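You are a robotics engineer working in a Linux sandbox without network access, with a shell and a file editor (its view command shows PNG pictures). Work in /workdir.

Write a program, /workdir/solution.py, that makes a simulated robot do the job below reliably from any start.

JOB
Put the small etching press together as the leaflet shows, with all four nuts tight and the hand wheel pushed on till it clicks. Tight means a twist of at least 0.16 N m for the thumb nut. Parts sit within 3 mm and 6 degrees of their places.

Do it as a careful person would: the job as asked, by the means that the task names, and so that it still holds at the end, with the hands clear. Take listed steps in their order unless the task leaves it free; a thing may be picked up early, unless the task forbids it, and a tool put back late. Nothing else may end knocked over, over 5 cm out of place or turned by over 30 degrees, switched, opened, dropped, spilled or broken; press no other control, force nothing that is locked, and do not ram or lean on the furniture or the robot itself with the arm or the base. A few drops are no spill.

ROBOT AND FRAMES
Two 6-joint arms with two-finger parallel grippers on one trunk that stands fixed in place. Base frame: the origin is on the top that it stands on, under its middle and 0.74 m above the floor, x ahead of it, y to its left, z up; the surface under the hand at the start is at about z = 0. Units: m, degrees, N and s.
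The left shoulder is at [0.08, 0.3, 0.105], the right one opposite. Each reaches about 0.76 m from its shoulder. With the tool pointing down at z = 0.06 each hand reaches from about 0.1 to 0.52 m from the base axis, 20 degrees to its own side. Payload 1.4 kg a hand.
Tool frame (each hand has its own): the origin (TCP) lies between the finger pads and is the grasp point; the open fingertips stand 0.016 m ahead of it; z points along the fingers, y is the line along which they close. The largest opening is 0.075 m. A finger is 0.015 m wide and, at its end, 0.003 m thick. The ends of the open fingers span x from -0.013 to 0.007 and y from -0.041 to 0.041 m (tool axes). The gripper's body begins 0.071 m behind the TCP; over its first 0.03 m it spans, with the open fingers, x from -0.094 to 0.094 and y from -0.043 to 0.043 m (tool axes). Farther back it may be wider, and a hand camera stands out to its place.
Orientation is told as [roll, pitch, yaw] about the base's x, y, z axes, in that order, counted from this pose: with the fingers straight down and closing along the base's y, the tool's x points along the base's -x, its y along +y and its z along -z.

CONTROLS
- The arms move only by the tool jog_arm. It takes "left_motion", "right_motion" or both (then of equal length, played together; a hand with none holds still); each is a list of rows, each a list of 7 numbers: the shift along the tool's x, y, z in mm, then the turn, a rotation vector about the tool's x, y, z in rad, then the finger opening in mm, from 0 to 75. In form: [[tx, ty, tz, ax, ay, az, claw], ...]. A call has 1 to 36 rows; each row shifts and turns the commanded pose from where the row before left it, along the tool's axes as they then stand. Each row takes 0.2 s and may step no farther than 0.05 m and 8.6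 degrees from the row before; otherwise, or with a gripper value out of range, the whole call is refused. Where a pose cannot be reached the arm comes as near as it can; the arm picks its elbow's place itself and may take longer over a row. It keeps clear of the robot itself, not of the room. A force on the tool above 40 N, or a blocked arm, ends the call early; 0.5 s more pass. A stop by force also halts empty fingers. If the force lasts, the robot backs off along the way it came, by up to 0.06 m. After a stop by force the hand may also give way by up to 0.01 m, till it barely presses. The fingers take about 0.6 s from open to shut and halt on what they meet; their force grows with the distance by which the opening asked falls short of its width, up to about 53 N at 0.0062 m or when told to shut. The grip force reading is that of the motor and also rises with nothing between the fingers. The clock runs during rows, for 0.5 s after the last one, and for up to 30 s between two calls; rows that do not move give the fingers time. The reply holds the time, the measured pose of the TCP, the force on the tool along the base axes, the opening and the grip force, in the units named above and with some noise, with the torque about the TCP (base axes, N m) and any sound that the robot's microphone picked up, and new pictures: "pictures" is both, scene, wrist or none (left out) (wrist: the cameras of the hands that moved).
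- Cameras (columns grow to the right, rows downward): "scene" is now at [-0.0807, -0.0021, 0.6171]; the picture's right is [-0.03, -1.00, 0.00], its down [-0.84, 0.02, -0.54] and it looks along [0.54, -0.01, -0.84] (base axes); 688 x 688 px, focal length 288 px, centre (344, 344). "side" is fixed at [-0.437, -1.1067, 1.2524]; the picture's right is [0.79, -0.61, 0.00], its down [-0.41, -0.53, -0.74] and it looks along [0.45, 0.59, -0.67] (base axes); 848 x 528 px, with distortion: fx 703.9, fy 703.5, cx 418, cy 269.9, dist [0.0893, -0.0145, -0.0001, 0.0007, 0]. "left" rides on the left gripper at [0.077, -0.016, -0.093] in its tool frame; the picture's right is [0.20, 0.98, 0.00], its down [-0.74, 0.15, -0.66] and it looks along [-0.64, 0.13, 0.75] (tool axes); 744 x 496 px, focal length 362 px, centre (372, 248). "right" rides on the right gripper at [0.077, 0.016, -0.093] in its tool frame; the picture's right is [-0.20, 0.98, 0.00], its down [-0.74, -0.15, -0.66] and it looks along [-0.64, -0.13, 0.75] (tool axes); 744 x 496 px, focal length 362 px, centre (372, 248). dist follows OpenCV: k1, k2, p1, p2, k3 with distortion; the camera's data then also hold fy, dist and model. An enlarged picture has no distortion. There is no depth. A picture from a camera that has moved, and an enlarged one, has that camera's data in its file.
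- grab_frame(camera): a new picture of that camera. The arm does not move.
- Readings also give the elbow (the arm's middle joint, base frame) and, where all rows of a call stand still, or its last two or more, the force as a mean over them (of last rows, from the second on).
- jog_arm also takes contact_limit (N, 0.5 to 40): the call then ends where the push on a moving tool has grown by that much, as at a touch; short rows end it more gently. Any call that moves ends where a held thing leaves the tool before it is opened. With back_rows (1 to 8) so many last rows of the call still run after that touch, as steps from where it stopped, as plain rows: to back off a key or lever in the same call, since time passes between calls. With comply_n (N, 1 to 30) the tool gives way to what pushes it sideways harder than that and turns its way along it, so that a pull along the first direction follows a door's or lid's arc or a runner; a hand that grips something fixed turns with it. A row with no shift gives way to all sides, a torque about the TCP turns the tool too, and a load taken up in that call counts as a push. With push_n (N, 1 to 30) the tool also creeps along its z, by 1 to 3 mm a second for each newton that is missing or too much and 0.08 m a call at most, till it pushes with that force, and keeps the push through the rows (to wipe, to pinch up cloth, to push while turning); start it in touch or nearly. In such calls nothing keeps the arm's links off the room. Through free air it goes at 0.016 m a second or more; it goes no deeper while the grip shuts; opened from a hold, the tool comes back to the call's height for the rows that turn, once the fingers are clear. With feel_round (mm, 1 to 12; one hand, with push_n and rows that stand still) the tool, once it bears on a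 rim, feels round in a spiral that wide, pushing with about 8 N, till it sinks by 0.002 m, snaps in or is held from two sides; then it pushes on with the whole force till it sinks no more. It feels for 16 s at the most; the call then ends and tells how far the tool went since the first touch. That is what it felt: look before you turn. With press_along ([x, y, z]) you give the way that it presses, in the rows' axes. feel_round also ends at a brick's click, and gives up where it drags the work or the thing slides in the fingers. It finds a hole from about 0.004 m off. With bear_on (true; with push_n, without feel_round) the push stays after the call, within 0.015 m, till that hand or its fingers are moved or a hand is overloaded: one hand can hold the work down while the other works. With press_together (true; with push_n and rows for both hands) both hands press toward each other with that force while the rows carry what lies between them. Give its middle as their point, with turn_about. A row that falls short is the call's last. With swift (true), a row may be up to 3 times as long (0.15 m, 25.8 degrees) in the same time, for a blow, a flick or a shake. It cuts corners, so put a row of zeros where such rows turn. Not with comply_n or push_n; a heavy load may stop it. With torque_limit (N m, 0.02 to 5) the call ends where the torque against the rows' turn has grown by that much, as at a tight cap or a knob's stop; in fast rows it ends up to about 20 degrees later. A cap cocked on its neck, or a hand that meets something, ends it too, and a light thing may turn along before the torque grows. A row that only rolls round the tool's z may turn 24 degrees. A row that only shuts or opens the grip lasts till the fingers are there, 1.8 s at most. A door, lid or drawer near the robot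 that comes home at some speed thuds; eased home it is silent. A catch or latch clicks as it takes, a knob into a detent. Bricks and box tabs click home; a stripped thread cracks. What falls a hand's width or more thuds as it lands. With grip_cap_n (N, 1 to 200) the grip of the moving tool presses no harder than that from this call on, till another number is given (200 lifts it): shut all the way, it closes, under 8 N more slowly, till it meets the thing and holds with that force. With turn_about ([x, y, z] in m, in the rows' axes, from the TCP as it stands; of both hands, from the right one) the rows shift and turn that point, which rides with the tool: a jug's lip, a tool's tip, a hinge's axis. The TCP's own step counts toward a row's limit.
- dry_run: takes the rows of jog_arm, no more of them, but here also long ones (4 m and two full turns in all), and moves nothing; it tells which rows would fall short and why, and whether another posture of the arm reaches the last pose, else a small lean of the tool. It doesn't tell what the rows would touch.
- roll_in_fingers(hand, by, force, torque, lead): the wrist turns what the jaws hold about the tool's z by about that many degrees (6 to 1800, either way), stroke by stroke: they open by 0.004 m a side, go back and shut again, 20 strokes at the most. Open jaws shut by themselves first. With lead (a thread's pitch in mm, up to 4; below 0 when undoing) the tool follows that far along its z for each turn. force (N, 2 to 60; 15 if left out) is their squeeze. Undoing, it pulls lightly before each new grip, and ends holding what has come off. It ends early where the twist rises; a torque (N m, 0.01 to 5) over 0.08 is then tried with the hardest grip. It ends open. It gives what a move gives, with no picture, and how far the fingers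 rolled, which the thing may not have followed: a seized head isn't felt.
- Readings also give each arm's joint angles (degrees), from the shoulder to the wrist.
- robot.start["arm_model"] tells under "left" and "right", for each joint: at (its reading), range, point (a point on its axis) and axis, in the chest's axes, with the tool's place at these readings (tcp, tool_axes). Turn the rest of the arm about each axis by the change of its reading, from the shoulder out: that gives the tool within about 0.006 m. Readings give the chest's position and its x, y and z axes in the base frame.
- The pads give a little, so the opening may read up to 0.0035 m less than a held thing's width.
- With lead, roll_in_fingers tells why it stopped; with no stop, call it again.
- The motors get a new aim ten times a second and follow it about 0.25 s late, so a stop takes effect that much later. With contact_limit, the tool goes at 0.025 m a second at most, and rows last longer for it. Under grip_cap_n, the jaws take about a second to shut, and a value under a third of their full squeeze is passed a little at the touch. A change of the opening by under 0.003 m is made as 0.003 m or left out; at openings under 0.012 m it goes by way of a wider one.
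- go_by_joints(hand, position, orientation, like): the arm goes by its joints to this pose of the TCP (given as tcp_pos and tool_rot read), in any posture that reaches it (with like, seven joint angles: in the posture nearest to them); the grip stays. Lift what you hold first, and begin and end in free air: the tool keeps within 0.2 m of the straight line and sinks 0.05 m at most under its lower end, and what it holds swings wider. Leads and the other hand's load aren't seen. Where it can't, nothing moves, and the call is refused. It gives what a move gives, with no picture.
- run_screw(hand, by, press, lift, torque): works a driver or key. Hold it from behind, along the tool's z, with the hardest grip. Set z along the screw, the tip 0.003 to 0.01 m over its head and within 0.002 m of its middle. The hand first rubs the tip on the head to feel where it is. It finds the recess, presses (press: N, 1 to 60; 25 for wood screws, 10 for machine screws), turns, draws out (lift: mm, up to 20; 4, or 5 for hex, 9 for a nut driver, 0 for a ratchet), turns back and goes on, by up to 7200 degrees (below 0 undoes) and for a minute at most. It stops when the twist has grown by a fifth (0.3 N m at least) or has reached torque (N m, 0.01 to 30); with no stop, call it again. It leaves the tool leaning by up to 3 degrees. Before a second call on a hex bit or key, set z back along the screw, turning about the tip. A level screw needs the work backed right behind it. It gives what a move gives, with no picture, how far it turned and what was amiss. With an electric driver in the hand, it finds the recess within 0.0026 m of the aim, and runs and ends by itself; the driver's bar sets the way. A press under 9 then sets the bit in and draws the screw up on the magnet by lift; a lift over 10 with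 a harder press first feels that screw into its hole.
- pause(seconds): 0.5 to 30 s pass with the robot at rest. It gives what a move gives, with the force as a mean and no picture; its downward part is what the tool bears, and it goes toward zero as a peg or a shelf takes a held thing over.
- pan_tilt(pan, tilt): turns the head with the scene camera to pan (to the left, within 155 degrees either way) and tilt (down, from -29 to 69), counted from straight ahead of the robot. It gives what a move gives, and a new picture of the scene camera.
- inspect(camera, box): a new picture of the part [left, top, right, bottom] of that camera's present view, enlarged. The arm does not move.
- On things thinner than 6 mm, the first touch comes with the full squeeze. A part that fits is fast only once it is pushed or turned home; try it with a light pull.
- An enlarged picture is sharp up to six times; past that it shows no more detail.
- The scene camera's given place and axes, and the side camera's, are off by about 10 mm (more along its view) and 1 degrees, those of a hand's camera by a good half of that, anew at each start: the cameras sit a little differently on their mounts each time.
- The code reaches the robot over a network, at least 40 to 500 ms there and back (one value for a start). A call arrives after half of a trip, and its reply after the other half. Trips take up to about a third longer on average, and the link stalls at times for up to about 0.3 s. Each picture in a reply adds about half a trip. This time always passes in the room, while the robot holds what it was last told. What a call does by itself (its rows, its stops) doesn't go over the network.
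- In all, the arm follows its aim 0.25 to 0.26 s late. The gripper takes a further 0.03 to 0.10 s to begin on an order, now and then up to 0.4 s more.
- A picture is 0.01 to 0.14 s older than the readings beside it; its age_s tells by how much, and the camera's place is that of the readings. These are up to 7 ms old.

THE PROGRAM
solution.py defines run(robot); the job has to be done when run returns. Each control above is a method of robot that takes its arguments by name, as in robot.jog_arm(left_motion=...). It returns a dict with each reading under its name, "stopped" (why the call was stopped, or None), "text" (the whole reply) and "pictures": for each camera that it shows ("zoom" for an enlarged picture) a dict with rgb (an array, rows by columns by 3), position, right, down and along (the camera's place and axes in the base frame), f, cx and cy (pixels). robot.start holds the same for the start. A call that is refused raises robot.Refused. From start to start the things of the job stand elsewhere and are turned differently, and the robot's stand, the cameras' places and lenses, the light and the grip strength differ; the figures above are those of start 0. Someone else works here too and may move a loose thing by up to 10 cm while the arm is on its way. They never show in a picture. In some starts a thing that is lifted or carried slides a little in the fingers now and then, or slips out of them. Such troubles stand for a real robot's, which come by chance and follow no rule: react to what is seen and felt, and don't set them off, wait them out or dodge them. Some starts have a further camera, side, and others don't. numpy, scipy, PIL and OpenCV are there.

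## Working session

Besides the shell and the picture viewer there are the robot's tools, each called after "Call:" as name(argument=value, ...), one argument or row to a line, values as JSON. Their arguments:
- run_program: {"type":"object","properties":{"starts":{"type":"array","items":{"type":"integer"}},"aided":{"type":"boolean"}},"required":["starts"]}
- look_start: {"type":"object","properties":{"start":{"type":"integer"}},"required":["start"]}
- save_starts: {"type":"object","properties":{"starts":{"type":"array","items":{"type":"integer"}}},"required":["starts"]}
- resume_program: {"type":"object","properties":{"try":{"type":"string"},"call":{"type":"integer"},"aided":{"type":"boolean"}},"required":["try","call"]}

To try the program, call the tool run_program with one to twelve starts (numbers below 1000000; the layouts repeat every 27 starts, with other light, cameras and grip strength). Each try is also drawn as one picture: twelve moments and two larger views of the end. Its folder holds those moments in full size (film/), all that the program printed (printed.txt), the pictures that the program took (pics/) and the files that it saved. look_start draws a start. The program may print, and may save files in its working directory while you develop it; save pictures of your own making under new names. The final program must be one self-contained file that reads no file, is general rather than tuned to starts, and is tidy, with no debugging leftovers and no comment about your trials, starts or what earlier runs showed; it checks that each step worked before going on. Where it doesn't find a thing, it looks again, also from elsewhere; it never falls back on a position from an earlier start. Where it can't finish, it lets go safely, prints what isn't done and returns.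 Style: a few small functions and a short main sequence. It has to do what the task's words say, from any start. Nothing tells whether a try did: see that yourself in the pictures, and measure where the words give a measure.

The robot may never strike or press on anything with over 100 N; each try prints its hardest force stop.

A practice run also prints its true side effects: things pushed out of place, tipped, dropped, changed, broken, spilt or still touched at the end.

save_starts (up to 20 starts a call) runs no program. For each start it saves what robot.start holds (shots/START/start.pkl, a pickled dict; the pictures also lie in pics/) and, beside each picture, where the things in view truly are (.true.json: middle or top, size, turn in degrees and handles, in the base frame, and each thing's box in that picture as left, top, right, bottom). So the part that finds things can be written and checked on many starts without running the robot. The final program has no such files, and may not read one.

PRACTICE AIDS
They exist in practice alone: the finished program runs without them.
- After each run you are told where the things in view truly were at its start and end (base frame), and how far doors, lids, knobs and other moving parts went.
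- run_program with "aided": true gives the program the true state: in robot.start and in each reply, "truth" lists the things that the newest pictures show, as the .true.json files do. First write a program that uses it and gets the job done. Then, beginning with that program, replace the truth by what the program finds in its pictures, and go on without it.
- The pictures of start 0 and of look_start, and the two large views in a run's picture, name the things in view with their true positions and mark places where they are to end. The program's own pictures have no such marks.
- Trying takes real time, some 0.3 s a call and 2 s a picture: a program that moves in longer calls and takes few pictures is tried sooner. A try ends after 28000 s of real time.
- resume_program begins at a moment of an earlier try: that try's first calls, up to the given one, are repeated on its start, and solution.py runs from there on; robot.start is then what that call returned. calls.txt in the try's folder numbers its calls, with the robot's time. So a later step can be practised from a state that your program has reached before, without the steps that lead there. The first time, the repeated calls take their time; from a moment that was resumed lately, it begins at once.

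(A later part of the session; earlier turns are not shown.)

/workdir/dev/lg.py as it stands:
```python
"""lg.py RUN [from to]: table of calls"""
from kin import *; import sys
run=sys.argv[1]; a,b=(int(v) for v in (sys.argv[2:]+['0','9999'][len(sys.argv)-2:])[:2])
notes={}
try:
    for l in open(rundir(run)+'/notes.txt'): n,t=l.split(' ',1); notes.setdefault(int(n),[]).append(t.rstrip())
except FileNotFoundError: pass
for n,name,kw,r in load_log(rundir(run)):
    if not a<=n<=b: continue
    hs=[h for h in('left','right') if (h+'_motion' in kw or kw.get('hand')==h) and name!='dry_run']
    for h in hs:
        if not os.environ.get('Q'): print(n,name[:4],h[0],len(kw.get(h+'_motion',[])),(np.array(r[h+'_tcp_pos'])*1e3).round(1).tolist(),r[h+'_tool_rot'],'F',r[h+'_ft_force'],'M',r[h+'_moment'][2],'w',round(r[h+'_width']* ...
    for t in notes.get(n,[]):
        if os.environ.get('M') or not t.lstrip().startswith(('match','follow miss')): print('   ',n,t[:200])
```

```bash
cd /workdir/dev && cat p_9main.py p_5job.py
```

```text
# ---------------------------------------------------------------- the job

def share_out(job):
    """Where the frame had to stand off to one side, the arm on that side lays in every part but the wheel."""
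    def give(part):
        turn_round = part is TOP_ROLLER and side != part.side
        return part._replace(side=side, grips=part.grips[::-1] if turn_round else part.grips)
    if not -.075 < job.frame[1, 3] < .03:
        side = 'left' if job.frame[1, 3] > 0 else 'right'
        job.todo = [part if part is WHEEL else give(part) for part in job.todo]


def left_in_frame(job, arm, part):
    """The pose of a part that was brought to the frame and is not seen anywhere else."""
    if job.brought is part and len(job.loose[part.name]) < sum(other.name == part.name for other in job.todo):
        arm.held = inv(part.grip)
        hover(job, arm, part)
        at, score = see_seat(job, arm, part, 3)
        note('LEFT IN', fmt(gap(part.seat, at)), round(score, 2))
        return at if score > .65 else None


def at_hand(job, arm, at):
    """Whether a place is nearer to this arm than to the other, or else within easy reach and clear of the pole."""
    return arm.distance(at) < max(job.other(arm).distance(at), .43 * (at[0, 3] > .15))


def fetcher(job, arm, part, at):
    """The arm that takes a part from where it lies. After two failures there, the other has a turn if it reaches."""
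    first, second = (arm, job.other(arm)) if at_hand(job, arm, at) else (job.other(arm), arm)
    failures = sum(norm(gap(at, tool)[:2]) < .07 for tool in job.tried)
    return second if failures % 4 > 1 and grips(job, second, part, at)[0][2] > -2 else first


def fetch(job, arm, part):
    """Take a part up, unless it turns out to sit in its place already; the other arm brings what is too far."""
    other = job.other(arm)
    if not holds(other, part):
        at = left_in_frame(job, arm, part)
        if at is None:
            if job.busy and not all(at_hand(job, arm, at) for at in job.loose[part.name][:1]):
                survey(job)
            at = seek(job, part.name)
        elif seated(part, at, part.slack if part.name == 'thumb nut' else .003):
            return False
        else:
            at = inv(job.offset(arm)) @ arm.frame @ at
            part = part._replace(grips=[OFF_BED]) if part.name == 'felt' else part
        if fetcher(job, arm, part, at) is other:
            take(job, other, part._replace(grips=[*part.grips[1:], part.grip]) if part is WHEEL else part, at)
    if holds(other, part):
        at = put_down(job, other, part, [(arm, part.properly)])
    take(job, arm, part, at)
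    return True


def regrip(job, arm, part, doubtful):
    """Set a part down and take it anew until it sits right in the fingers, which also turns a tipped one up."""
    for _ in range(5):
        if well_held(arm, part) and not doubtful:
            return
        take(job, arm, part.properly, put_down(job, arm, part, [(arm, part.properly)]))
        doubtful = False
    raise Trouble(f'the {part.name} does not come straight into the fingers')


def mount(job):
    """Bring the next part to its seat, make it fast, and see that it sits right."""
    part = job.todo[0]
    arm = getattr(job, part.side)
    still_held = holds(arm, part)
    if still_held or fetch(job, arm, part):
        regrip(job, arm, part, still_held)
        lay_in(job, arm, part)
        if part is WHEEL:
            push_home(job)
    if part.name == 'thumb nut':
        tighten(job, arm, part)
    let_go(arm, part, along(job.frame @ part.seat, min(part.clear, .06)))
    if part.name == 'felt':
        centre_bed(job, arm, ENDS[:1])
    at, score = see_seat(job, arm, part)
    note('SEAT', part.name, fmt(gap(part.seat, at)), round(score, 2), tr(robot_log, part.name), tr(robot_log, 'press frame'))
    if score < .5 or not seated(part, at):
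        raise Trouble(f'the {part.name} does not sit right')
    job.built = job.built.plus(part.shape, at)
    job.todo, job.tried = job.todo[1:], []


def withdraw(job):
    """After trouble: take the hands back and up, with the part if it is still held."""
    for arm in job.arms:
        arm.adrift = True
        with contextlib.suppress(Trouble):
            arm.relax()
            if job.todo and holds(arm, job.todo[0]):
                arm.line(along(arm.pose @ arm.held, .025) @ arm.pose, free=False)
            elif arm.claw == 0:
                arm.grip(min(arm.width + 12, 75))
        arm.rise()


def persist(step, job):
    """Do a step; after trouble, look at everything anew and try again."""
    for attempt in range(8):
        try:
            if attempt:
                withdraw(job)
                survey(job)
            return step(job)
        except (Trouble, job.robot.Refused) as trouble:
            print(f'{trouble}; looking again')
            note('TROUBLE', trouble)
            last = trouble
    raise Trouble(last)


def wake(job):
    """Let each hand's camera measure its own place, then look at the table."""
    for arm in job.arms:
        for outward in (15, 0, 35):
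            arm.park(outward)
            if arm.find_fingers():
                break
    survey(job)


def clear_hands(job):
    """Set down what is still held, and park both arms."""
    withdraw(job)
    for arm in job.arms:
        if job.todo and holds(arm, job.todo[0]):
            put_down(job, arm, job.todo[0])
        arm.park()


def run(robot):
    job = Job(robot, [LOWER_ROLLER, BED, FELT, TOP_ROLLER, *BARS, *NUTS, WHEEL])
    try:
        persist(wake, job)
        persist(place_frame, job)
        share_out(job)
        while job.todo:
            persist(mount, job)
        persist(centre_bed, job)
        print('The press is put together.')
    except Trouble as trouble:
        print(f"Stopped: {trouble}. Not done: {', '.join(part.name for part in job.todo) or 'the last check'}.")
    with contextlib.suppress(Trouble):
        persist(clear_hands, job)
# ---------------------------------------------------------------- what is known of the table

class Job:
    """The frame with what is mounted on it, and the loose things."""

    def __init__(self, robot, parts):
        self.robot, self.todo = robot, list(parts)
        self.left, self.right = self.arms = Arm(robot, 'left'), Arm(robot, 'right')
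        self.frame, self.built, self.trays, self.clutter, self.loose = None, SHAPES['frame'], [], [], {}
        self.drift = np.eye(4)  # from where the head sees things to where they are noted
        self.noted = None  # the frame's pose among the noted things
        self.busy, self.brought, self.tried = None, None, []

    def other(self, arm):
        return self.right if arm is self.left else self.left

    def use(self, arm):
        """Get the other arm out of the way."""
        if self.busy not in (None, arm):
            self.busy.park()
        self.busy = arm
        return arm

    def frame_for(self, arm):
        return self.frame if arm.frame is None else arm.frame

    def offset(self, arm):
        """From where things are noted to where this arm finds them."""
        return shift(*gap(self.noted, self.frame_for(arm))[:2])

    def see_frame(self, arm, view, spread=1.):
        """The frame's pose in a picture of this arm, which also teaches the arm its errors."""
        guess = self.frame_for(arm)
        ways = np.vstack([freedom(guess, guess, (8, 8, 0), (0, 0, 3)), freedom(guess, view.pose, 3, 1.5)]) * spread
        seen, score = match(view, self.built, guess, ways, int(400 * spread ** 2) + 100)
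        if score < .5:
            if spread > 3:
                raise Trouble('the frame is not where it was')
            self.frame_moved(guess)
            return self.see_frame(arm, view, 3.5)
        arm.frame = arm.learn(seen)
        view.move(arm.pose @ arm.mount)
        self.frame = upright(arm.frame)
        return arm.frame

    def frame_moved(self, to):
        self.frame = upright(to)
        for arm in self.arms:
            arm.frame, arm.sightings = None, []

    def posts(self, for_frame=False):
        """What stands about, as rows of x, y, radius and height. The frame keeps off the trays, a hand off their rims."""
        tray = np.array(box(np.linspace(-.124, .124, 32), np.linspace(-.124, .124, 32), (0,)))
        tray = tray[for_frame | (np.abs(tray).max(1) > .12)]
        posts = [(*place[:2], .003, .02) for at in self.trays for place in apply(at, tray)]
        posts += [(.03, 0, .05, 1)] + [post for y in (1, -1) for post in ((.08, y * .3, .08, 1), (.06, y * .23, .04, .004))]
        for name, places in self.loose.items():
            posts += [(*at[:2, 3], .012 if name == 'thumb nut' else .028, at[2, 3] + .032) for at in places]
        for x, y, _ in [] if for_frame else box(np.linspace(-.08, .08, 9), (-.035, 0, .035), (0,)):
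            posts.append((*apply(self.noted, (x, y, 0))[:2], .022, .11 if abs(x) < .03 else .055))
        return np.array(posts)


def room(posts, points):
    """How far points are from the posts that stand as high as they."""
    apart = norm(points[:, None, :2] - posts[:, :2], axis=2) - posts[:, 2]
    return np.where(points[:, 2:] < posts[:, 3], apart, 1).min(1)


def find_frame(job, table):
    known = [] if job.frame is None else [inv(job.drift) @ job.frame]
    guesses = known + [guess @ spin('z', turn) for guess, _ in table.blobs('frame', 2) for turn in (0, -25, 25)]
    seen, score = best(table.fit(job.built, guess, 2) for guess in guesses)
    if score < .5:
        raise Trouble('the frame is not to be seen')
    table.cover(apply(seen, job.built.corners))
    table.move(shift(z=-seen[2, 3]) @ table.pose)  # the frame's size tells how high the camera is
    ends = (upright(seen), upright(seen) @ spin('z', 180))
    seen = max(ends, key=lambda at: label_side(table, at) + 10 * guesses[0][:3, 0] @ at[:3, 0] * len(known))
    if known and norm(gap(known[0], seen) / (.045, .045, 1, 1, 1, .15)) < 1:
        job.drift = shift(*gap(seen, job.frame)[:3])
    else:
        job.frame_moved(job.drift @ seen)
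    job.noted = job.frame


def survey(job, outward=85):
    """Park the arms and find the frame, the trays and the parts that are still loose."""
    for arm in job.arms:
        arm.park(outward)
    table, job.busy = head_view(job.robot, job.arms), None
    find_frame(job, table)
    trays = [job.drift @ at for at in table.trays()]
    job.trays = trays + [old for old in job.trays if all(norm(gap(old, at)[:2]) > .2 for at in trays)]
    job.clutter = [point for at in job.trays for point in apply(job.drift, table.clutter(inv(job.drift) @ at))]
    found = table.parts([part.name for part in job.todo])
    job.loose = {name: [job.drift @ at for at in places] for name, places in found.items()}
    note('SURVEY', fmt(untwist(job.frame)), fmt(untwist(job.drift)), len(job.trays), {k: [(a[:2, 3] * 1e3).round().tolist() for a in v] for k, v in job.loose.items() if v})


def seek(job, name):
    """A loose part's pose. Looks for it with the arms here and there, then through the hands' cameras."""
    for outward in (85, 110, 20):
        if not job.loose[name]:
            survey(job, outward)
    for arm, outward in itertools.product(job.arms, (60, 30, 0, -30, -60)):
        if not job.loose[name]:
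            job.use(arm).park(outward)
            table = Overhead([arm.view()])
            table.cover(apply(job.frame_for(arm), job.built.corners))
            job.loose[name] = [inv(job.offset(arm)) @ at for at in table.parts([part.name for part in job.todo])[name]]
    if not job.loose[name]:
        raise Trouble(f'no {name} is to be seen')
    return job.loose[name].pop(0)


# ---------------------------------------------------------------- the frame

def frame_station(job):
    """The free spot nearest to the one where both arms reach down onto the frame, wheel side to the left."""
    rim, posts = np.array(box(np.linspace(-.1, .1, 9), (-.055, 0, .055), (0,))), job.posts(True)
    grid = box(np.arange(.21, .245, .01), np.arange(-.15, .15, .005), (0,))
    spots = [shift(x + max(y / 2, -y - .065, 0), y) for x, y, _ in grid]
    return max(spots, key=lambda at: 20 * min(room(posts, apply(at, rim)).min(), .015) - norm(at[:2, 3] - (.21, -.03)))


def frame_route(job, station):
    """Poses of the frame on its way: to a spot with room, round, and on to the station."""
    spots = np.array(box(np.arange(.2, .3, .01), np.arange(-.2, .21, .005), (0,)))
    spot = spots[np.argmax(5 * np.minimum(room(job.posts(True), spots), .13) - norm(spots - station[:3, 3], axis=1)), :2]
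    yaw, route = yaw_of(job.frame), [job.frame]
    for stop in ([flat(*spot, 0, yaw), shift(*spot)] if abs(yaw) > 20 else []) + [station]:
        start = route[-1]
        change = gap(start, stop)
        count = int(max(norm(change[:3]) / .015, norm(change[3:]) / .13)) + 1
        route += [between(start, stop, (k + 1) / count) for k in range(count)]
    return route


def best_hold(job, route):
    """The arm and the grip on an end wall that take the frame farthest along its route."""
    def progress(hold):
        arm, grip = hold
        tools = [at @ grip for at in route]
        away = [arm.distance(tool) for tool in tools]
        good = [arm.reaches(tool) and .15 < tool[0, 3] < .43 and far > .19 and abs(arm.joints(tool)[5]) < 1.85
                for tool, far in zip(tools, away)]
        count = (good + [False]).index(False)
        return count, -max(away[:count + 1])
    holds = [(arm, pinch(x, 0, .017, heading)) for arm in job.arms for x in (.0796, -.0796) for heading in (90, -90)]
    hold = max(holds, key=progress)
    return *hold, route[:progress(hold)[0]]


def drag_frame(job, route):
    """Take the frame along its route as far as one hold goes, and see where it has got to."""
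    arm, grip, route = best_hold(job, route)
    if len(route) < 2:
        raise Trouble('no arm reaches the frame')
    job.use(arm).grip(45)
    arm.travel(shift(z=.105) @ job.frame @ grip, HIGH)
    view = arm.view()
    frame = job.see_frame(arm, view, 3)
    note('LABEL', label_side(view, frame))
    if label_side(view, frame) < -8:
        return job.frame_moved(frame @ spin('z', 180))
    arm.line(shift(z=.04) @ frame @ grip)
    frame = job.see_frame(arm, arm.view())
    arm.line(frame @ grip)
    arm.grip(0)
    held = inv(frame) @ arm.pose
    if 7 < arm.width < 13:
        with contextlib.suppress(Trouble):
            arm.drag([shift(z=MM) @ at @ held for at in route[1:]])
    arm.relax()
    arm.grip(40)
    job.frame_moved(arm.pose @ inv(held))
    arm.line(shift(z=.105) @ job.frame @ grip, .02)
    job.see_frame(arm, arm.view(), 2)


def calibrate(job, arm):
    """Look at the frame from two postures."""
    job.use(arm).grip(75)
    for heading, lean in ((-80 if arm.side == 'left' else 80, 15), (0, 8)):
        arm.travel(job.frame @ spin('z', heading) @ pinch(.025, 0, .13, 0, lean), HIGH)
        job.see_frame(arm, arm.view(), 2)
        note('CAL', np.degrees(arm.errors[:6]).round(1), arm.errors[6:] * 1e3)


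def place_frame(job):
    """Bring the frame to where both arms reach down onto it, and let them measure it there."""
    station = frame_station(job)
    for within in np.linspace(.018, .035, 7):
        miss = gap(job.frame, station)
        note('FRAME', fmt(miss), tr(robot_log, 'press frame'))
        if norm(miss[:2]) < within and abs(miss[5]) < 7 * DEG:
            calibrate(job, job.right)
            calibrate(job, job.left)
            return survey(job)
        drag_frame(job, frame_route(job, station))
    raise Trouble('the frame could not be brought within reach')
```

```bash
cd /workdir/dev && cat p_4find.py p_1geo.py
```

```text
# ---------------------------------------------------------------- finding things

# Against the table's: log of red to green, of blue to green and of brightness; then how far each strays.
COLOURS = {
    'table': (0, 0, -.15, .08, .06, .25), 'shade': (.2, -.1, -1.8, .2, .16, .5), 'brown': (.3, -.09, -.85, .13, .09, .4),
    'blue': (-.49, .41, -1.25, .22, .15, .6), 'grey': (-.06, .12, -1.1, .1, .08, .7),
    'green': (-.24, 0, -1, .1, .1, .45), 'white': (-.07, .13, .3, .08, .07, .2),
    'brass': (.15, -.6, -.5, .15, .25, .8), 'red': (.78, .06, -.55, .3, .12, .6),
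}
LOOKS = {  # the sets of colours that it may show, the height at which it lies, and the height of its middle
    'frame': (['blue', 'blue green white'], 0, .02), 'tray': (['brown shade green white brass red'], 0, .01),
    'bed plate': (['green'], .013, .016), 'felt': (['white'], .013, .015), 'hand wheel': (['red'], .003, .025),
    'bearing bar': (['brass'], .016, .022), 'lower roller': (['grey', 'grey white table'], .019, .019),
    'thumb nut': (['grey', 'grey shade'], .003, .011),
}
ROUND = {'thumb nut': .8, 'hand wheel': .7}  # a poorer fit than this may mean that it does not stand upright
TABLE = np.dstack(np.meshgrid(np.arange(.62, 0, -MM), np.arange(.64, -.68, -MM), 0, indexing='ij'))


def ways_to_lie(name, at):
    """How else a part may lie there: upright, propped on something, tipped over, on its side or upside down."""
    if name in ROUND:
        tilts = [(0, 0), (180, 0), *itertools.product((26, 46, 90), range(0, 360, 45))]
        turns = [spin('z', turn) @ spin('x', tilt) @ spin('z', -turn) for tilt, turn in tilts]
    else:
        tilts = itertools.product((0, -15, 15), range(0, 360, 90)) if name == 'bearing bar' else [(0, 0), (0, -9), (0, 9)]
        turns = [spin('ZYX', (yaw_of(at), *tilt)) for tilt in tilts]
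    return [SHAPES[name].laid(turn, SHAPES[name].foot(at)) for turn in turns]


class Overhead(View):
    """Pictures taken from one place, redrawn as one that looks straight down, and sorted by colour."""

    def __init__(self, views):
        eye, rgb = views[0].pose[:3, 3], np.zeros(TABLE.shape, np.uint8)
        for view in views:
            cv2.remap(view.rgb, np.float32(view.pixels(TABLE)), None, cv2.INTER_LINEAR, rgb, cv2.BORDER_TRANSPARENT)
        cy, cx, _ = (TABLE[0, 0] - eye) / MM + .5
        super().__init__(dict(rgb=rgb, f=eye[2] / MM, cx=cx, cy=cy), flat(*eye, -90) @ spin('x', 180))
        red, green, blue = np.log(self.smooth[::2, ::2] + 3).transpose(2, 0, 1)
        tint, self.open = np.dstack([red - green, blue - green, (red + green + blue) / 3]), rgb[::2, ::2].max(2)
        shown = tint[self.open > 0]
        tint -= np.median(shown[shown[:, 2] > np.quantile(shown[:, 2], .6)], 0)
        costs = [(((tint - c[:3]) / c[3:]) ** 2 / 2 + np.log(c[3:])).sum(2) for c in COLOURS.values()]
        self.colours = np.array(list(COLOURS))[np.argmin(costs, 0)]

    def cells(self, points):
        return tuple(np.clip(np.int32(self.pixels(points) / 2 + .5)[..., ::-1], 0, np.subtract(self.open.shape, 1)).T)

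    def cover(self, points):
        """Look for nothing more where these points appear."""
        cv2.fillConvexPoly(self.open, cv2.convexHull(np.int32(self.pixels(points) / 2 + .5)), 0)

    def sunk(self, seen, height):
        """A pose set upright and moved along the line of sight to a height."""
        eye = self.pose[:3, 3]
        return flat(*eye + (seen[:3, 3] - eye) * (eye[2] - height) / (eye[2] - seen[2, 3]), yaw_of(seen))

    def blobs(self, name, count):
        """Poses at which a thing's footprint covers its colour and its surroundings do not, and how well."""
        (colours, height, middle), corners, merits = LOOKS[name], SHAPES[name].corners, []
        size, eye = int(norm(corners[:, :2], axis=1).max() / .002) + 6, self.pose[:3, 3]
        patches = [np.float32(np.isin(self.colours, some.split())) for some in colours]
        for yaw in range(0, 180, 10):
            inside = np.zeros((2 * size + 1,) * 2, np.float32)
            outline = size - apply(spin('z', yaw), corners)[:, 1::-1] / .002
            cv2.fillConvexPoly(inside, cv2.convexHull(np.int32(outline.round())), 1)
            ring = cv2.dilate(inside, np.ones((9, 9))) - inside
            kernel = inside / inside.sum() - ring / ring.sum()
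            merits.append(np.max([cv2.filter2D(patch, -1, kernel) for patch in patches], 0))
        places = eye + (TABLE[::2, ::2] - eye) * (eye[2] - middle) / (self.f * MM)
        merit = np.max(merits, 0) * (self.open > 0) * (np.abs(places[..., :2] - (.3, 0)) < (.24, .62)).all(2)
        for _ in range(count):
            cell = np.unravel_index(merit.argmax(), merit.shape)
            if merit[cell] > .15:
                yield flat(*places[cell][:2], height, 10 * np.argmax([m[cell] for m in merits])), merit[cell]
            merit[norm(places - places[cell], axis=2) < size * .0015] = 0

    def fit(self, shape, guess, spread=1, lean=0):
        ways = np.vstack([freedom(guess, guess, (4 * spread, 4 * spread, 0), (lean, lean, 4 * spread)),
                          freedom(guess, shift(*self.pose[:3, 3]), (0, 0, 10), 0)])
        return match(self, shape, guess, ways, 200 * spread ** 2)

    def trays(self):
        fits = [best(self.fit(SHAPES['tray'], guess @ spin('z', turn), 2) for turn in (0, 30, -30))
                for guess, _ in self.blobs('tray', 3)]
        return [self.sunk(seen, 0) for seen, score in fits if score > .5]

    def clutter(self, tray):
        """The points in a tray at which something other than its floor shows."""
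        points = apply(tray, MM * np.array(box(range(-110, 111, 4), range(-110, 111, 4), (10,))))
        return points[~np.isin(self.colours[self.cells(points)], ('brown', 'shade'))]

    def find(self, name, count):
        """The likeliest poses of a kind of part, by colour and edges together."""
        shape, nut, fits, found = SHAPES[name], name == 'thumb nut', [], []
        for guess, merit in self.blobs(name, count and count + 4):
            seen, score = self.fit(shape, guess)
            if score < ROUND.get(name, .6) and merit > .3 * (name not in ROUND):
                seen, score = best([(seen, score + .05)] + [self.fit(shape, at, 1, 6) for at in ways_to_lie(name, guess)])
            fits.append((seen, merit + score))
        for seen, merit in sorted(fits, key=lambda fit: -fit[1]):
            free = self.open[self.cells(apply(seen, shape.corners.mean(0)))]
            if free and merit > (1.4 if nut else 1.2) and len(found) < count:
                self.cover(apply(seen, shape.corners))
                found.append(self.sunk(shape.laid(upright(seen), shape.foot(seen)), LOOKS[name][1]))
        return found

    def parts(self, names):
        """The poses of these parts by their names. The top roller is told by its brass collar."""
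        kinds = [name.replace('top', 'lower') for name in names]
        found = {name: self.find(name, kinds.count(name)) for name in LOOKS if name not in ('frame', 'tray')}
        collar = MM * np.array(box(range(-8, 9, 2), range(48, 58, 2), (5,)))
        rollers, found['lower roller'], found['top roller'] = found['lower roller'], [], []
        for at in rollers:
            ends = (at, at @ spin('z', 180))
            at, brass = best((end, (self.colours[self.cells(apply(end, collar))] == 'brass').sum()) for end in ends)
            found['top roller' if brass > 3 else 'lower roller'].append(at)
        return {name: places if len(places) <= names.count(name) else [] for name, places in found.items()}


def label_side(view, frame):
    """How much more of the yellow WHEEL SIDE label lies on the blue base toward the frame's +y than toward its -y."""
    points = MM * np.array(box(range(-20, 21, 2), (50.5, -50.5), (6.8,)))
    points = points[~SHAPES['frame'].hides(apply(inv(frame), view.pose[:3, 3]), points)]
    cells = np.int32(view.pixels(apply(frame, points)).round())
    shown = ((cells >= 0) & (cells < view.size)).all(1)
    red, _, blue = view.smooth[cells[shown, 1], cells[shown, 0]].T
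    return np.sign(red - blue) @ np.sign(points[shown, 1])


def head_view(robot, arms):
    """The table in three enlarged pictures of the head's camera, without the shoulders."""
    scene, tiles = View(robot.pan_tilt(pan=0, tilt=57)['pictures']['scene']), []
    for y in (.38, -.02, -.42):
        half = .4 * scene.f
        middle = np.clip(scene.pixels(np.array([.27, y, 0])), half, scene.size - half)
        tiles.append(robot.inspect(camera='scene', box=np.int32([*middle - half, *middle + half]).tolist()))
    table = Overhead([View(tile['pictures']['zoom']) for tile in tiles])
    for arm in arms:
        for piece in (drum([(45, 0), (45, 150)]), box((-35, 35), (-100, 100), (0,))):
            table.cover(MM * np.array(piece) + arm.points[0] * (1, 1, 0))
    return table


"""Assemble the small etching press.

Every part has a solid model that is matched to the edges in the pictures. The hand cameras measure
the held part against the frame, and the arms are steered joint by joint through their friction.
"""
import contextlib
import copy
import functools
import itertools
from typing import NamedTuple

import cv2
import numpy as np
from numpy.linalg import inv, norm
from scipy.optimize import least_squares
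from scipy.spatial import ConvexHull
from scipy.spatial.transform import Rotation

MM = 1e-3
DEG = np.pi / 180


class Trouble(Exception):
    """A step did not work out."""


# ---------------------------------------------------------------- poses (4 x 4, metres)

def rot(vector):
    return Rotation.from_rotvec(vector).as_matrix()


def pose(turn=np.eye(3), place=(0, 0, 0)):
    out = np.eye(4)
    out[:3, :3], out[:3, 3] = turn, place
    return out


def shift(x=0, y=0, z=0):
    return pose(place=(x, y, z))


def along(at, distance):
    """A shift along a pose's z."""
    return shift(*at[:3, 2] * distance)


def spin(axis, degrees):
    return pose(Rotation.from_euler(axis, degrees, degrees=True).as_matrix())


def twist(step):
    return pose(rot(step[3:]), step[:3])


def untwist(a):
    return np.r_[a[:3, 3], Rotation.from_matrix(a[:3, :3]).as_rotvec()]


def apply(a, points):
    return np.asarray(points) @ a[:3, :3].T + a[:3, 3]


def between(a, b, share):
    return a @ twist(share * untwist(inv(a) @ b))


def gap(a, b):
    """The shift and the turn that lead from a to b, along the outer axes."""
    return np.r_[b[:3, 3] - a[:3, 3], Rotation.from_matrix(b[:3, :3] @ a[:3, :3].T).as_rotvec()]


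def yaw_of(a):
    return np.arctan2(a[1, 0], a[0, 0]) / DEG


def wrap(degrees):
    return (degrees + 180) % 360 - 180


def flat(x, y, z, yaw=0):
    return shift(x, y, z) @ spin('z', yaw)


def upright(a, z=0):
    return flat(*a[:2, 3], z, yaw_of(a))


def pinch(x, y, z, heading, lean=0):
    """A tool pose with the fingertips at this point; lean tips the fingers away from the camera."""
    return flat(x, y, z, heading) @ spin('y', 180 - lean) @ shift(z=-15.5 * MM)


# ---------------------------------------------------------------- solid models (given in mm)

def box(xs, ys, zs):
    return [(x, y, z) for x in xs for y in ys for z in zs]


def drum(rings, at=(0, 0, 0), axis=2, sides=32):
    t = np.arange(sides) * 2 * np.pi / sides
    points = [np.c_[r * np.cos(t), r * np.sin(t), np.full(sides, h)] for r, h in rings]
    return np.roll(np.vstack(points), axis - 2, 1) + at


def hull_edges(corners, step):
    """Points along the edges of a convex piece: place, direction and both faces' normals."""
    hull, rows = ConvexHull(corners), []
    for i, (face, others) in enumerate(zip(hull.simplices, hull.neighbors)):
        for j, other in enumerate(others):
            n1, n2 = hull.equations[[i, other], :3]
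            if other > i and n1 @ n2 < 0.9999:
                a, b = corners[np.delete(face, j)]
                count = max(1, round(norm(b - a) / step))
                rows += [np.r_[a + (b - a) * (k + .5) / count, (b - a) / norm(b - a), n1, n2] for k in range(count)]
    return np.array(rows)


def ring_edges(radius, x, y, z):
    t = np.arange(20) * np.pi / 10
    out, up = np.c_[np.cos(t), np.sin(t), 0 * t], np.tile([0, 0, 1 if z > 0 else -1], (len(t), 1))
    return np.c_[(out * radius + (x, y, z)) * MM, np.cross(up, out), up, up]


class Shape:
    """Convex pieces with their edges; plain pieces only hide things, rings are circles on top or underneath."""

    def __init__(self, pieces, plain=(), rings=(), step=2.0):
        corners = [np.array(piece, float) * MM for piece in (*pieces, *plain)]
        self.corners = np.vstack(corners)
        self.planes = [np.unique(ConvexHull(c).equations.round(7), axis=0) for c in corners]
        edges = [self.exposed(hull_edges(c, step * MM), k) for k, c in enumerate(corners[:len(pieces)])]
        self.edges = np.vstack(edges + [ring_edges(*ring) for ring in rings])

    def exposed(self, edges, own):
        for a, b in ((6, 9), (9, 6)):
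            for k, planes in enumerate(self.planes):
                beside = edges[:, :3] + .2 * MM * (edges[:, a:a + 3] - .5 * edges[:, b:b + 3])
                edges = edges[((beside @ planes[:, :3].T + planes[:, 3]).max(1) > 0) | (k == own)]
        return edges

    def plus(self, other, at):
        """This shape with another on it that hides some of its edges."""
        both = copy.copy(self)
        both.planes = self.planes + [planes @ inv(at) for planes in other.planes]
        return both

    def foot(self, at):
        """The point under the shape's middle, as low as its lowest corner."""
        corners = apply(at, self.corners)
        return np.r_[corners.mean(0)[:2], corners[:, 2].min()]

    def laid(self, turn, foot=(0, 0, 0)):
        return shift(*foot - self.foot(turn)) @ turn

    def hides(self, eye, points):
        rays = points - eye
        end, hidden = 1 - .4 * MM / norm(rays, axis=1), np.zeros(len(points), bool)
        for planes in self.planes:
            slope = rays @ planes[:, :3].T + 1e-13
            t = -(planes[:, :3] @ eye + planes[:, 3] + .03 * MM) / slope
            hidden |= np.where(slope < 0, t, 0).max(1, initial=0) < np.minimum(np.where(slope > 0, t, 9).min(1), end)
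        return hidden

    def seen_from(self, eye):
        """The visible edge points, and how much each counts: outlines more than creases."""
        e = self.edges
        rays = (eye - e[:, :3]) / norm(eye - e[:, :3], axis=1)[:, None]
        a, b, bend = (e[:, 6:9] * rays).sum(1), (e[:, 9:] * rays).sum(1), (e[:, 6:9] * e[:, 9:]).sum(1)
        facing = np.minimum(a, b) > .15
        weight = np.where((a * b < 0) | facing & (bend > .9999), 1, .4 * (facing & (bend < .8)))
        keep = weight > 0
        keep[keep] = ~self.hides(eye, e[keep, :3])
        return e[keep], weight[keep]


def frame_shape():
    pieces = [box((-99.6, 99.6), (-54.4, 54.4), (1.4, 6.7))]
    for a in (1, -1):
        pieces += [box((a * 75.2, a * 84.9), (-33.5, 33.5), (6.7, 38.2)),
                   box((-5.6, 5.6), (a * 35.1, a * 46.9), (6.7, 19.6))]
        for b in (1, -1):
            post = ((5.6, 6.7), (43.6, 6.7), (35.7, 77.6), (8.2, 77.6), (5.6, 74.9))
            pieces += [[(a * x, b * y, z) for y in (35.1, 46.9) for x, z in post],
                       drum([(3.2, 77.6), (3.2, 98), (1.8, 100)], (a * 26, b * 41, 0), sides=16),
                       box((a * 75.2, a * 84.9), (b * 30.8, b * 33.5), (38.2, 42.9))]
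    return Shape(pieces, step=2.5)


def roller_shape(front, collar=()):
    return Shape([drum([(12.5, -33.7), (14, -32.2), (14, 32.2), (12.5, 33.7)], axis=1),
                  drum([(5, -33.7), (5, -49.8), (4, -50.8)], axis=1, sides=16),
                  drum([(5, 33.7), (5, front - 1), (4, front)], axis=1, sides=16), *collar])


@functools.cache
def finger_shape(opening):
    tip, knee = box((-6.5, 5.5), (0, 2.76), (15.5,)), box((-27.4, 7.2), (0, 6.4), (-12.8,))
    root, block = box((-55.8, 7.2), (2.05, 19.3), (-44.1,)), box((-60, 7.3), (1.9, 22), (-44.1, -66))

    def both(*pieces):
        return [[(x, side * (y + opening / 2), z) for x, y, z in piece] for piece in pieces for side in (1, -1)]
    return Shape(both(tip + knee, knee + root), both(block) + [box((-94, -15), (-62, 62), (-62, -100))], step=1.5)


SHAPES = {
    'frame': frame_shape(),
    'tray': Shape([box((-126.3, 126.3), (-126.3, 126.3), (0, 8))], step=5),
    'lower roller': roller_shape(51),
    'top roller': roller_shape(71, [drum([(7.5, 50.7), (7.5, 53.5)], axis=1, sides=16)]),
    'bed plate': Shape([box((-100, 100), (-28, 28), (0, 6))]),
    'felt': Shape([box((-55, 55), (-26, 26), (0, 4))]),
    'bearing bar': Shape([box((-37, 37), (-8, 8), (0, 9.8)), box((-4.9, 4.9), (-5.7, 5.7), (-9, 0))],
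                         rings=[(3.7, x, 0, 9.8) for x in (26, -26)]),
    'thumb nut': Shape([drum([(11.3, 4.1), (11.3, 14)]), drum([(7, 0), (7, 4.1)], sides=20)],
                       rings=[(3.2, 0, 0, 14), (3.2, 0, 0, 0)]),
    'hand wheel': Shape([drum([(26, 17), (28, 19), (28, 26.2), (26, 28.2)]), drum([(10.5, -2), (10.5, 17)])],
                        rings=[(7.8, 0, 0, 29), (22, 0, 0, 28.2), (5.1, 0, 0, -2)]),
}
```

View /workdir/runs/052_start176/film.png

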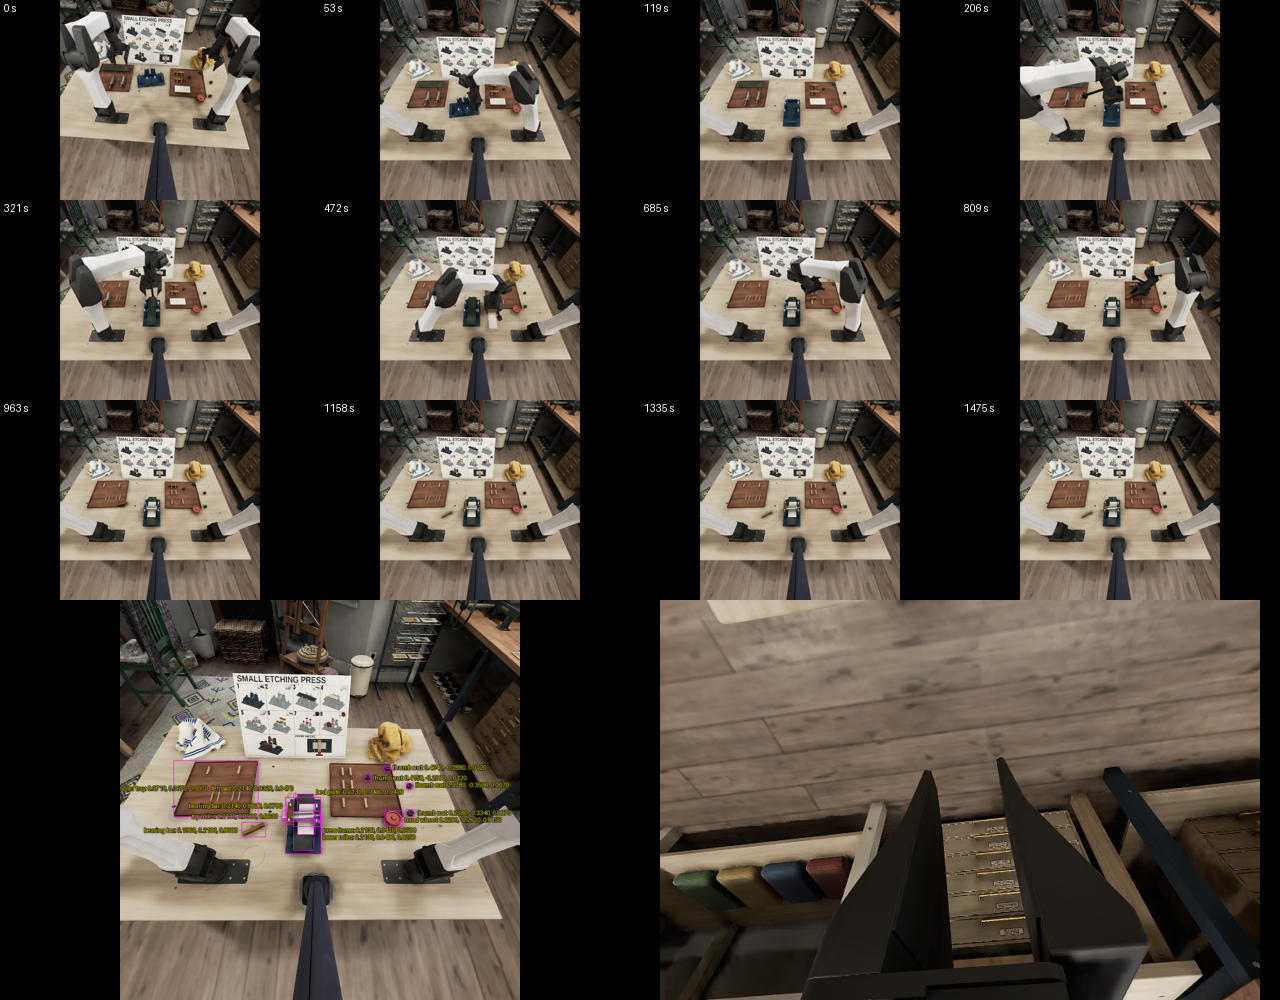

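```bash
cd /workdir/dev && cat show.py; python3 lg.py 52.176 319 362 | cut -c1-150 | grep -v "^ *[0-9]* STEER" | head -70
```

```text
"""show.py RUN n1 n2 ... : overlays of the matches made in those pictures"""
from rig import *; from plot import grid
run=sys.argv[1]; M=matches(run); ims=[]; sc=float(os.environ.get('S',1)); cols=int(os.environ.get('C',2))
for n in map(int,sys.argv[2:]):
    ms=[m for m in M if m['n']==n]
    if not ms: im=cv2.imread(sorted(glob.glob(f"{rundir(run)}/im/{n:04d}_*.jpg"))[0])[...,::-1]; im=cv2.resize((255*(im/255.)**.6).astype(np.uint8),None,fx=sc,fy=sc)
    else: im=draw(review(run,ms[-1]),[(sget(m['shape'],run),m['out'][0]) for m in ms],sc); print(n,[(m['shape'],round(m['out'][1],2)) for m in ms])
    im=np.ascontiguousarray(im); cv2.putText(im,str(n),(5,20),0,.7,(255,255,0),2); ims.append(im)
grid(ims,cols)
319 jog_ l 8 [264.0, 48.7, 118.2] [1.6, 3.0, 0.6] F [-3.7, 2.8, -2.7] M 0.01 w 64.4 0   
320 jog_ l 1 [263.5, 49.1, 118.3] [1.7, 3.1, 0.6] F [-5.4, 4.7, -4.0] M -0.02 w 68.3 0   
321 jog_ l 4 [262.5, 50.4, 138.2] [1.7, 3.2, 0.6] F [0.3, -0.2, -4.5] M -0.01 w 68.3 0   
322 go_b l 0 [262.7, 50.0, 140.1] [1.6, 3.1, 0.5] F [-0.2, 0.4, -4.8] M -0.01 w 68.3 0   
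323 jog_ l 5 [271.7, 46.7, 138.9] [1.6, -5.0, -0.3] F [6.8, -5.5, 3.4] M -0.11 w 68.3 0   
324 jog_ l 3 [271.7, 46.5, 121.1] [1.6, -5.2, -0.3] F [7.7, -6.5, 2.8] M -0.08 w 68.3 0   
    325 BED ('[-0.9 -0.3 -0.0 | 0.0 -0.0 0.0]', 1.0)
    326 SEAT felt [-0.1 0.7 -0.6 | -0.0 -0.1 -0.1] 1.0 [] []
    326 STATE mount3 531.6
327 jog_ l 1 [272.6, 45.7, 121.4] [1.3, -5.4, -0.3] F [5.1, -6.3, 2.4] M -0.08 w 39.4 0   
329 jog_ l 3 [273.7, 44.7, 140.7] [1.2, -5.7, -0.3] F [-5.8, 7.9, -4.5] M -0.08 w 39.4 0   
330 jog_ l 19 [312.4, 371.4, 140.1] [-2.5, -7.7, 3.3] F [7.7, 0.7, 3.5] M 0.08 w 39.4 0   
331 jog_ l 5 [307.2, 373.0, 93.0] [-1.6, -7.2, 3.2] F [0.4, -0.5, 3.0] M 0.01 w 39.4 0   
    332 SIZE top roller [335.2 374.2 17.2 | 0.6 1.2 93.3] tilt 1 slant 0
333 jog_ l 4 [323.2, 367.1, 86.8] [-2.3, -7.2, 2.8] F [-7.9, -0.2, -3.5] M -0.08 w 39.4 0   
334 jog_ l 4 [322.8, 367.2, 52.8] [-2.5, -6.6, 2.9] F [-0.7, 0.6, 4.0] M -0.08 w 39.4 0   
336 jog_ l 9 [323.3, 367.0, 46.6] [-1.8, -6.4, 2.3] F [-0.4, 1.9, 2.0] M -0.12 w 39.4 0   
338 jog_ l 8 [324.5, 367.6, 29.3] [-1.6, -6.9, 2.3] F [-0.5, 1.3, 4.6] M -0.08 w 39.4 0   
    338 GRASP top roller [2.1 1.3 0.6 | 0.6 -0.6 -0.4]
339 jog_ l 1 [324.7, 366.8, 29.3] [-1.8, -7.0, 2.4] F [1.2, 1.1, 6.0] M -0.08 w 27.3 60   
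340 jog_ l 6 [323.5, 366.3, 54.6] [-1.9, -6.4, 2.4] F [0.0, 0.7, -8.1] M -0.09 w 27.3 60   
    341 HELD [3.4 -0.1 -0.6 | 0.6 -0.4 -0.3]
342 jog_ l 7 [321.7, 366.0, 134.8] [-2.0, -6.1, 2.5] F [-7.9, -2.3, -7.7] M -0.05 w 27.3 60   
343 jog_ l 22 [212.9, 51.4, 137.1] [-3.0, -7.8, -90.0] F [-3.8, 7.3, -6.7] M 0.12 w 27.3 60   
345 jog_ l 10 [219.8, 48.8, 137.8] [-1.8, -8.2, -90.0] F [1.0, 1.5, 1.1] M -0.15 w 27.3 60   
347 jog_ l 7 [219.3, 49.5, 112.5] [-2.0, -8.0, -89.7] F [5.0, -7.0, -0.7] M -0.12 w 27.3 60   
349 jog_ l 10 [218.6, 49.1, 105.8] [-2.1, -8.1, -90.2] F [1.7, 2.0, 1.1] M -0.14 w 27.3 60   
351 jog_ l 8 [217.9, 48.8, 97.8] [-2.1, -8.2, -89.6] F [1.2, -0.1, 0.9] M -0.1 w 27.3 60   
    351 LOWER [-0.6 -0.6 24.0 | -0.1 0.1 0.3]
352 jog_ l 8 [217.7, 48.5, 87.1] [-2.2, -8.0, -89.8] F [0.2, 0.5, 0.7] M 0.06 w 27.3 61   
    352 LOWER [-1.1 -1.0 13.4 | 0.1 0.2 0.2]
353 jog_ l 8 [217.8, 48.6, 78.3] [-2.0, -8.3, -89.9] F [0.9, -0.7, 0.5] M 0.08 w 27.3 60   
    353 LOWER [-0.9 -1.0 4.6 | -0.2 -0.0 0.1]
354 jog_ l 7 [217.4, 49.3, 73.6] [-1.9, -8.3, -89.9] F [1.2, 0.3, 4.0] M -0.06 w 27.3 60   
    354 LOWER [-1.3 -0.3 0.0 | -0.2 -0.1 0.1]
355 jog_ l 5 [219.1, 49.9, 73.3] [-1.9, -8.2, -89.6] F [-2.3, 0.0, 4.2] M 0.05 w 27.3 60   
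    355 LOWER [-0.5 -0.3 -0.3 | -0.1 -0.2 0.2]
    356 LOW top roller [-0.2 -1.3 0.4 | 1.7 -0.2 0.7]
357 jog_ l 2 [217.7, 49.4, 73.6] [-2.0, -8.3, -89.8] F [1.3, -1.5, 2.5] M -0.06 w 27.3 60   
358 jog_ l 2 [217.6, 49.3, 73.7] [-2.0, -8.3, -89.8] F [0.9, -0.6, 0.1] M -0.02 w 27.3 60   
359 jog_ l 1 [217.5, 49.3, 73.7] [-2.0, -8.3, -89.9] F [1.2, 0.0, 0.6] M -0.01 w 40.2 0   
360 jog_ l 8 [217.6, 50.0, 132.0] [-2.2, -8.0, -89.9] F [-3.5, 7.1, -4.6] M -0.02 w 40.2 0   
    361 SEAT top roller [-0.6 0.2 0.7 | 0.0 0.0 0.1] 0.87 [] []
    361 STATE mount4 583.6
362 go_b l 0 [217.2, 51.2, 131.8] [-2.3, -7.8, -89.8] F [-4.7, 6.7, -4.8] M -0.01 w 40.2 0   
```

```bash
cd /workdir/dev && J=1 python3 lg.py 52.176 716 728 | cut -c1-220; J=1 python3 lg.py 52.176 748 757 | cut -c1-220
```

```text
716 jog_ l 6 [197.5, 205.7, 112.8] [4.1, 23.1, -68.9] F [-0.3, -0.8, 2.6] M -0.09 w 26.9 0 ('q', [50.2, 3.4, 112.1, 85.3, 101.2, -17.5])  
    717 SIZE bearing bar [208.5 215.4 9.9 | -52.3 -94.7 86.3] tilt 94 slant 46
719 jog_ l 4 [201.1, 202.7, 141.6] [8.9, 12.0, -70.1] F [1.4, 1.3, -3.5] M 0.14 w 26.9 0 ('q', [51.4, -7.0, 111.0, 84.6, 102.3, -18.8])  
720 jog_ l 4 [195.9, 226.8, 139.3] [10.6, 13.5, -61.9] F [2.5, -5.1, 1.3] M -0.07 w 26.9 0 ('q', [47.2, -9.2, 114.0, 85.5, 103.6, -14.6])  
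721 jog_ l 6 [192.4, 225.2, 105.9] [6.2, 28.4, -59.2] F [-5.4, 4.4, -1.1] M -0.18 w 26.9 0 ('q', [46.2, 5.8, 114.3, 86.4, 102.2, -11.7])  
    722 SIZE bearing bar [208.3 214.7 8.4 | -52.3 -95.9 85.2] tilt 95 slant 148
723 jog_ l 6 [198.5, 211.8, 93.9] [5.4, 35.4, -58.5] F [-3.0, 8.7, 7.8] M 0.06 w 26.5 0 ('q', [47.1, 15.9, 109.8, 88.3, 101.9, -9.5])  
724 jog_ l 5 [198.0, 216.0, 91.4] [0.9, 45.4, -60.0] F [-8.2, 12.2, 29.8] M 0.01 w 26.5 0 ('q', [45.6, 24.2, 106.9, 93.2, 101.1, -10.3])  
    725 STEER [-10.5 5.2 49.9 | -2.4 2.0 -1.3]
726 jog_ l 14 [196.7, 219.1, 90.3] [1.1, 42.8, -60.2] F [6.3, -5.3, 7.0] M 0.3 w 26.9 0 ('q', [45.4, 21.5, 108.9, 91.2, 101.1, -11.1]) stopped in row 14 (left hand): the force on the tool passed its limit at 47 N (the re
    726 TROUBLE the left arm was stopped (stopped in row 14 (left hand): the force on the tool passed its limit at 47 N (the readings are from after the stop); the commanded pose is now the measured one)
727 jog_ l 2 [196.6, 219.2, 90.4] [1.1, 42.6, -60.3] F [6.9, -5.2, 6.9] M 0.24 w 26.9 0 ('q', [45.3, 21.3, 109.0, 91.1, 101.1, -11.1])  ['stops so far: 1, the hardest at 47 N']
728 jog_ l 2 [196.6, 219.3, 90.5] [1.1, 42.5, -60.3] F [5.6, -4.1, 7.9] M 0.29 w 26.9 0 ('q', [45.4, 21.2, 109.0, 91.1, 101.1, -11.1])  ['stops so far: 1, the hardest at 47 N']
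749 jog_ l 4 [200.3, 201.1, 141.1] [9.0, 12.3, -70.5] F [1.1, 2.1, -4.6] M 0.07 w 26.9 0 ('q', [52.0, -6.7, 110.9, 84.7, 102.5, -18.5])  ['stops so far: 1, the hardest at 47 N']
750 jog_ l 5 [197.0, 225.7, 139.8] [10.5, 13.5, -61.3] F [3.0, -5.2, 2.3] M -0.06 w 26.9 0 ('q', [46.9, -8.7, 113.5, 85.7, 103.5, -14.4])  ['stops so far: 1, the hardest at 47 N']
751 jog_ l 6 [192.7, 225.6, 103.8] [5.2, 29.6, -59.7] F [-6.1, 3.8, -2.4] M -0.1 w 26.9 0 ('q', [45.8, 7.1, 114.1, 86.6, 101.9, -12.3])  ['stops so far: 1, the hardest at 47 N']
    752 SIZE bearing bar [208.5 214.4 6.6 | -53.2 -94.8 86.7] tilt 94 slant 148
753 jog_ l 6 [198.9, 212.2, 93.4] [4.2, 36.0, -58.7] F [-2.9, 8.8, 7.4] M 0.13 w 26.5 0 ('q', [46.4, 16.6, 109.4, 88.6, 101.3, -10.1])  ['stops so far: 1, the hardest at 47 N']
754 jog_ l 5 [196.6, 215.7, 90.0] [0.2, 44.7, -59.2] F [-0.9, 3.8, 26.4] M 0.2 w 26.9 0 ('q', [45.0, 23.9, 107.2, 92.7, 100.1, -10.2])  ['stops so far: 1, the hardest at 47 N']
    755 STEER [-10.8 2.5 49.7 | -2.1 2.8 -0.1]
756 jog_ l 14 [193.9, 216.6, 89.3] [-0.4, 45.5, -59.3] F [9.6, 0.5, 37.3] M 1.02 w 26.5 0 ('q', [45.0, 24.2, 107.6, 92.8, 99.8, -10.1])  ['stops so far: 1, the hardest at 47 N']
    756 TROUBLE the left hand is held up
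757 jog_ l 2 [194.9, 216.9, 93.1] [-0.2, 45.1, -59.2] F [5.5, -2.6, 18.5] M 0.55 w 26.5 0 ('q', [44.9, 23.6, 107.2, 93.4, 99.9, -10.2])  ['left hand out of reach, approached as far as the arm can: row 2 (row 2: joint 4 a
```

```bash
cd /workdir/dev && S=0.8 C=2 python3 show.py 52.176 326 344 346 361 2>&1 | tail -4; ls ../runs/052_start176/im | sed -n '100,175p' | tr '\n' ' '
```

```text
326 [('shape10', np.float64(0.89)), ('felt', np.float64(1.0))]
344 [('top roller', np.float64(0.85)), ('shape14', np.float64(0.87))]
346 [('top roller', np.float64(0.84)), ('shape14', np.float64(0.96))]
361 [('shape14', np.float64(0.85)), ('top roller', np.float64(0.87))]
0350_left.jpg 0356_left.jpg 0361_left.jpg 0366_scene.jpg 0367_zoom.jpg 0368_zoom.jpg 0369_zoom.jpg 0375_right.jpg 0378_right.jpg 0380_right.jpg 0385_right.jpg 0399_scene.jpg 0400_zoom.jpg 0401_zoom.jpg 0402_zoom.jpg 0408_right.jpg 0413_right.jpg 0416_right.jpg 0428_scene.jpg 0429_zoom.jpg 0430_zoom.jpg 0431_zoom.jpg 0437_right.jpg 0443_right.jpg 0446_right.jpg 0448_right.jpg 0450_right.jpg 0452_right.jpg 0457_right.jpg 0470_scene.jpg 0471_zoom.jpg 0472_zoom.jpg 0473_zoom.jpg 0479_right.jpg 0485_right.jpg 0488_right.jpg 0490_right.jpg 0495_right.jpg 0518_left.jpg 0521_left.jpg 0523_left.jpg 0527_left.jpg 0550_left.jpg 0555_left.jpg 0566_scene.jpg 0567_zoom.jpg 0568_zoom.jpg 0569_zoom.jpg 0575_right.jpg 0578_right.jpg 0580_right.jpg 0582_right.jpg 0587_right.jpg 0611_left.jpg 0614_left.jpg 0616_left.jpg 0618_left.jpg 0622_left.jpg 0625_left.jpg 0627_left.jpg 0629_left.jpg 0631_left.jpg 0633_left.jpg 0638_left.jpg 0643_left.jpg 0649_left.jpg 0654_left.jpg 0657_left.jpg 0659_left.jpg 0661_left.jpg 0666_left.jpg 0683_scene.jpg 0684_zoom.jpg 0685_zoom.jpg 0686_zoom.jpg 0692_left.jpg 
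```

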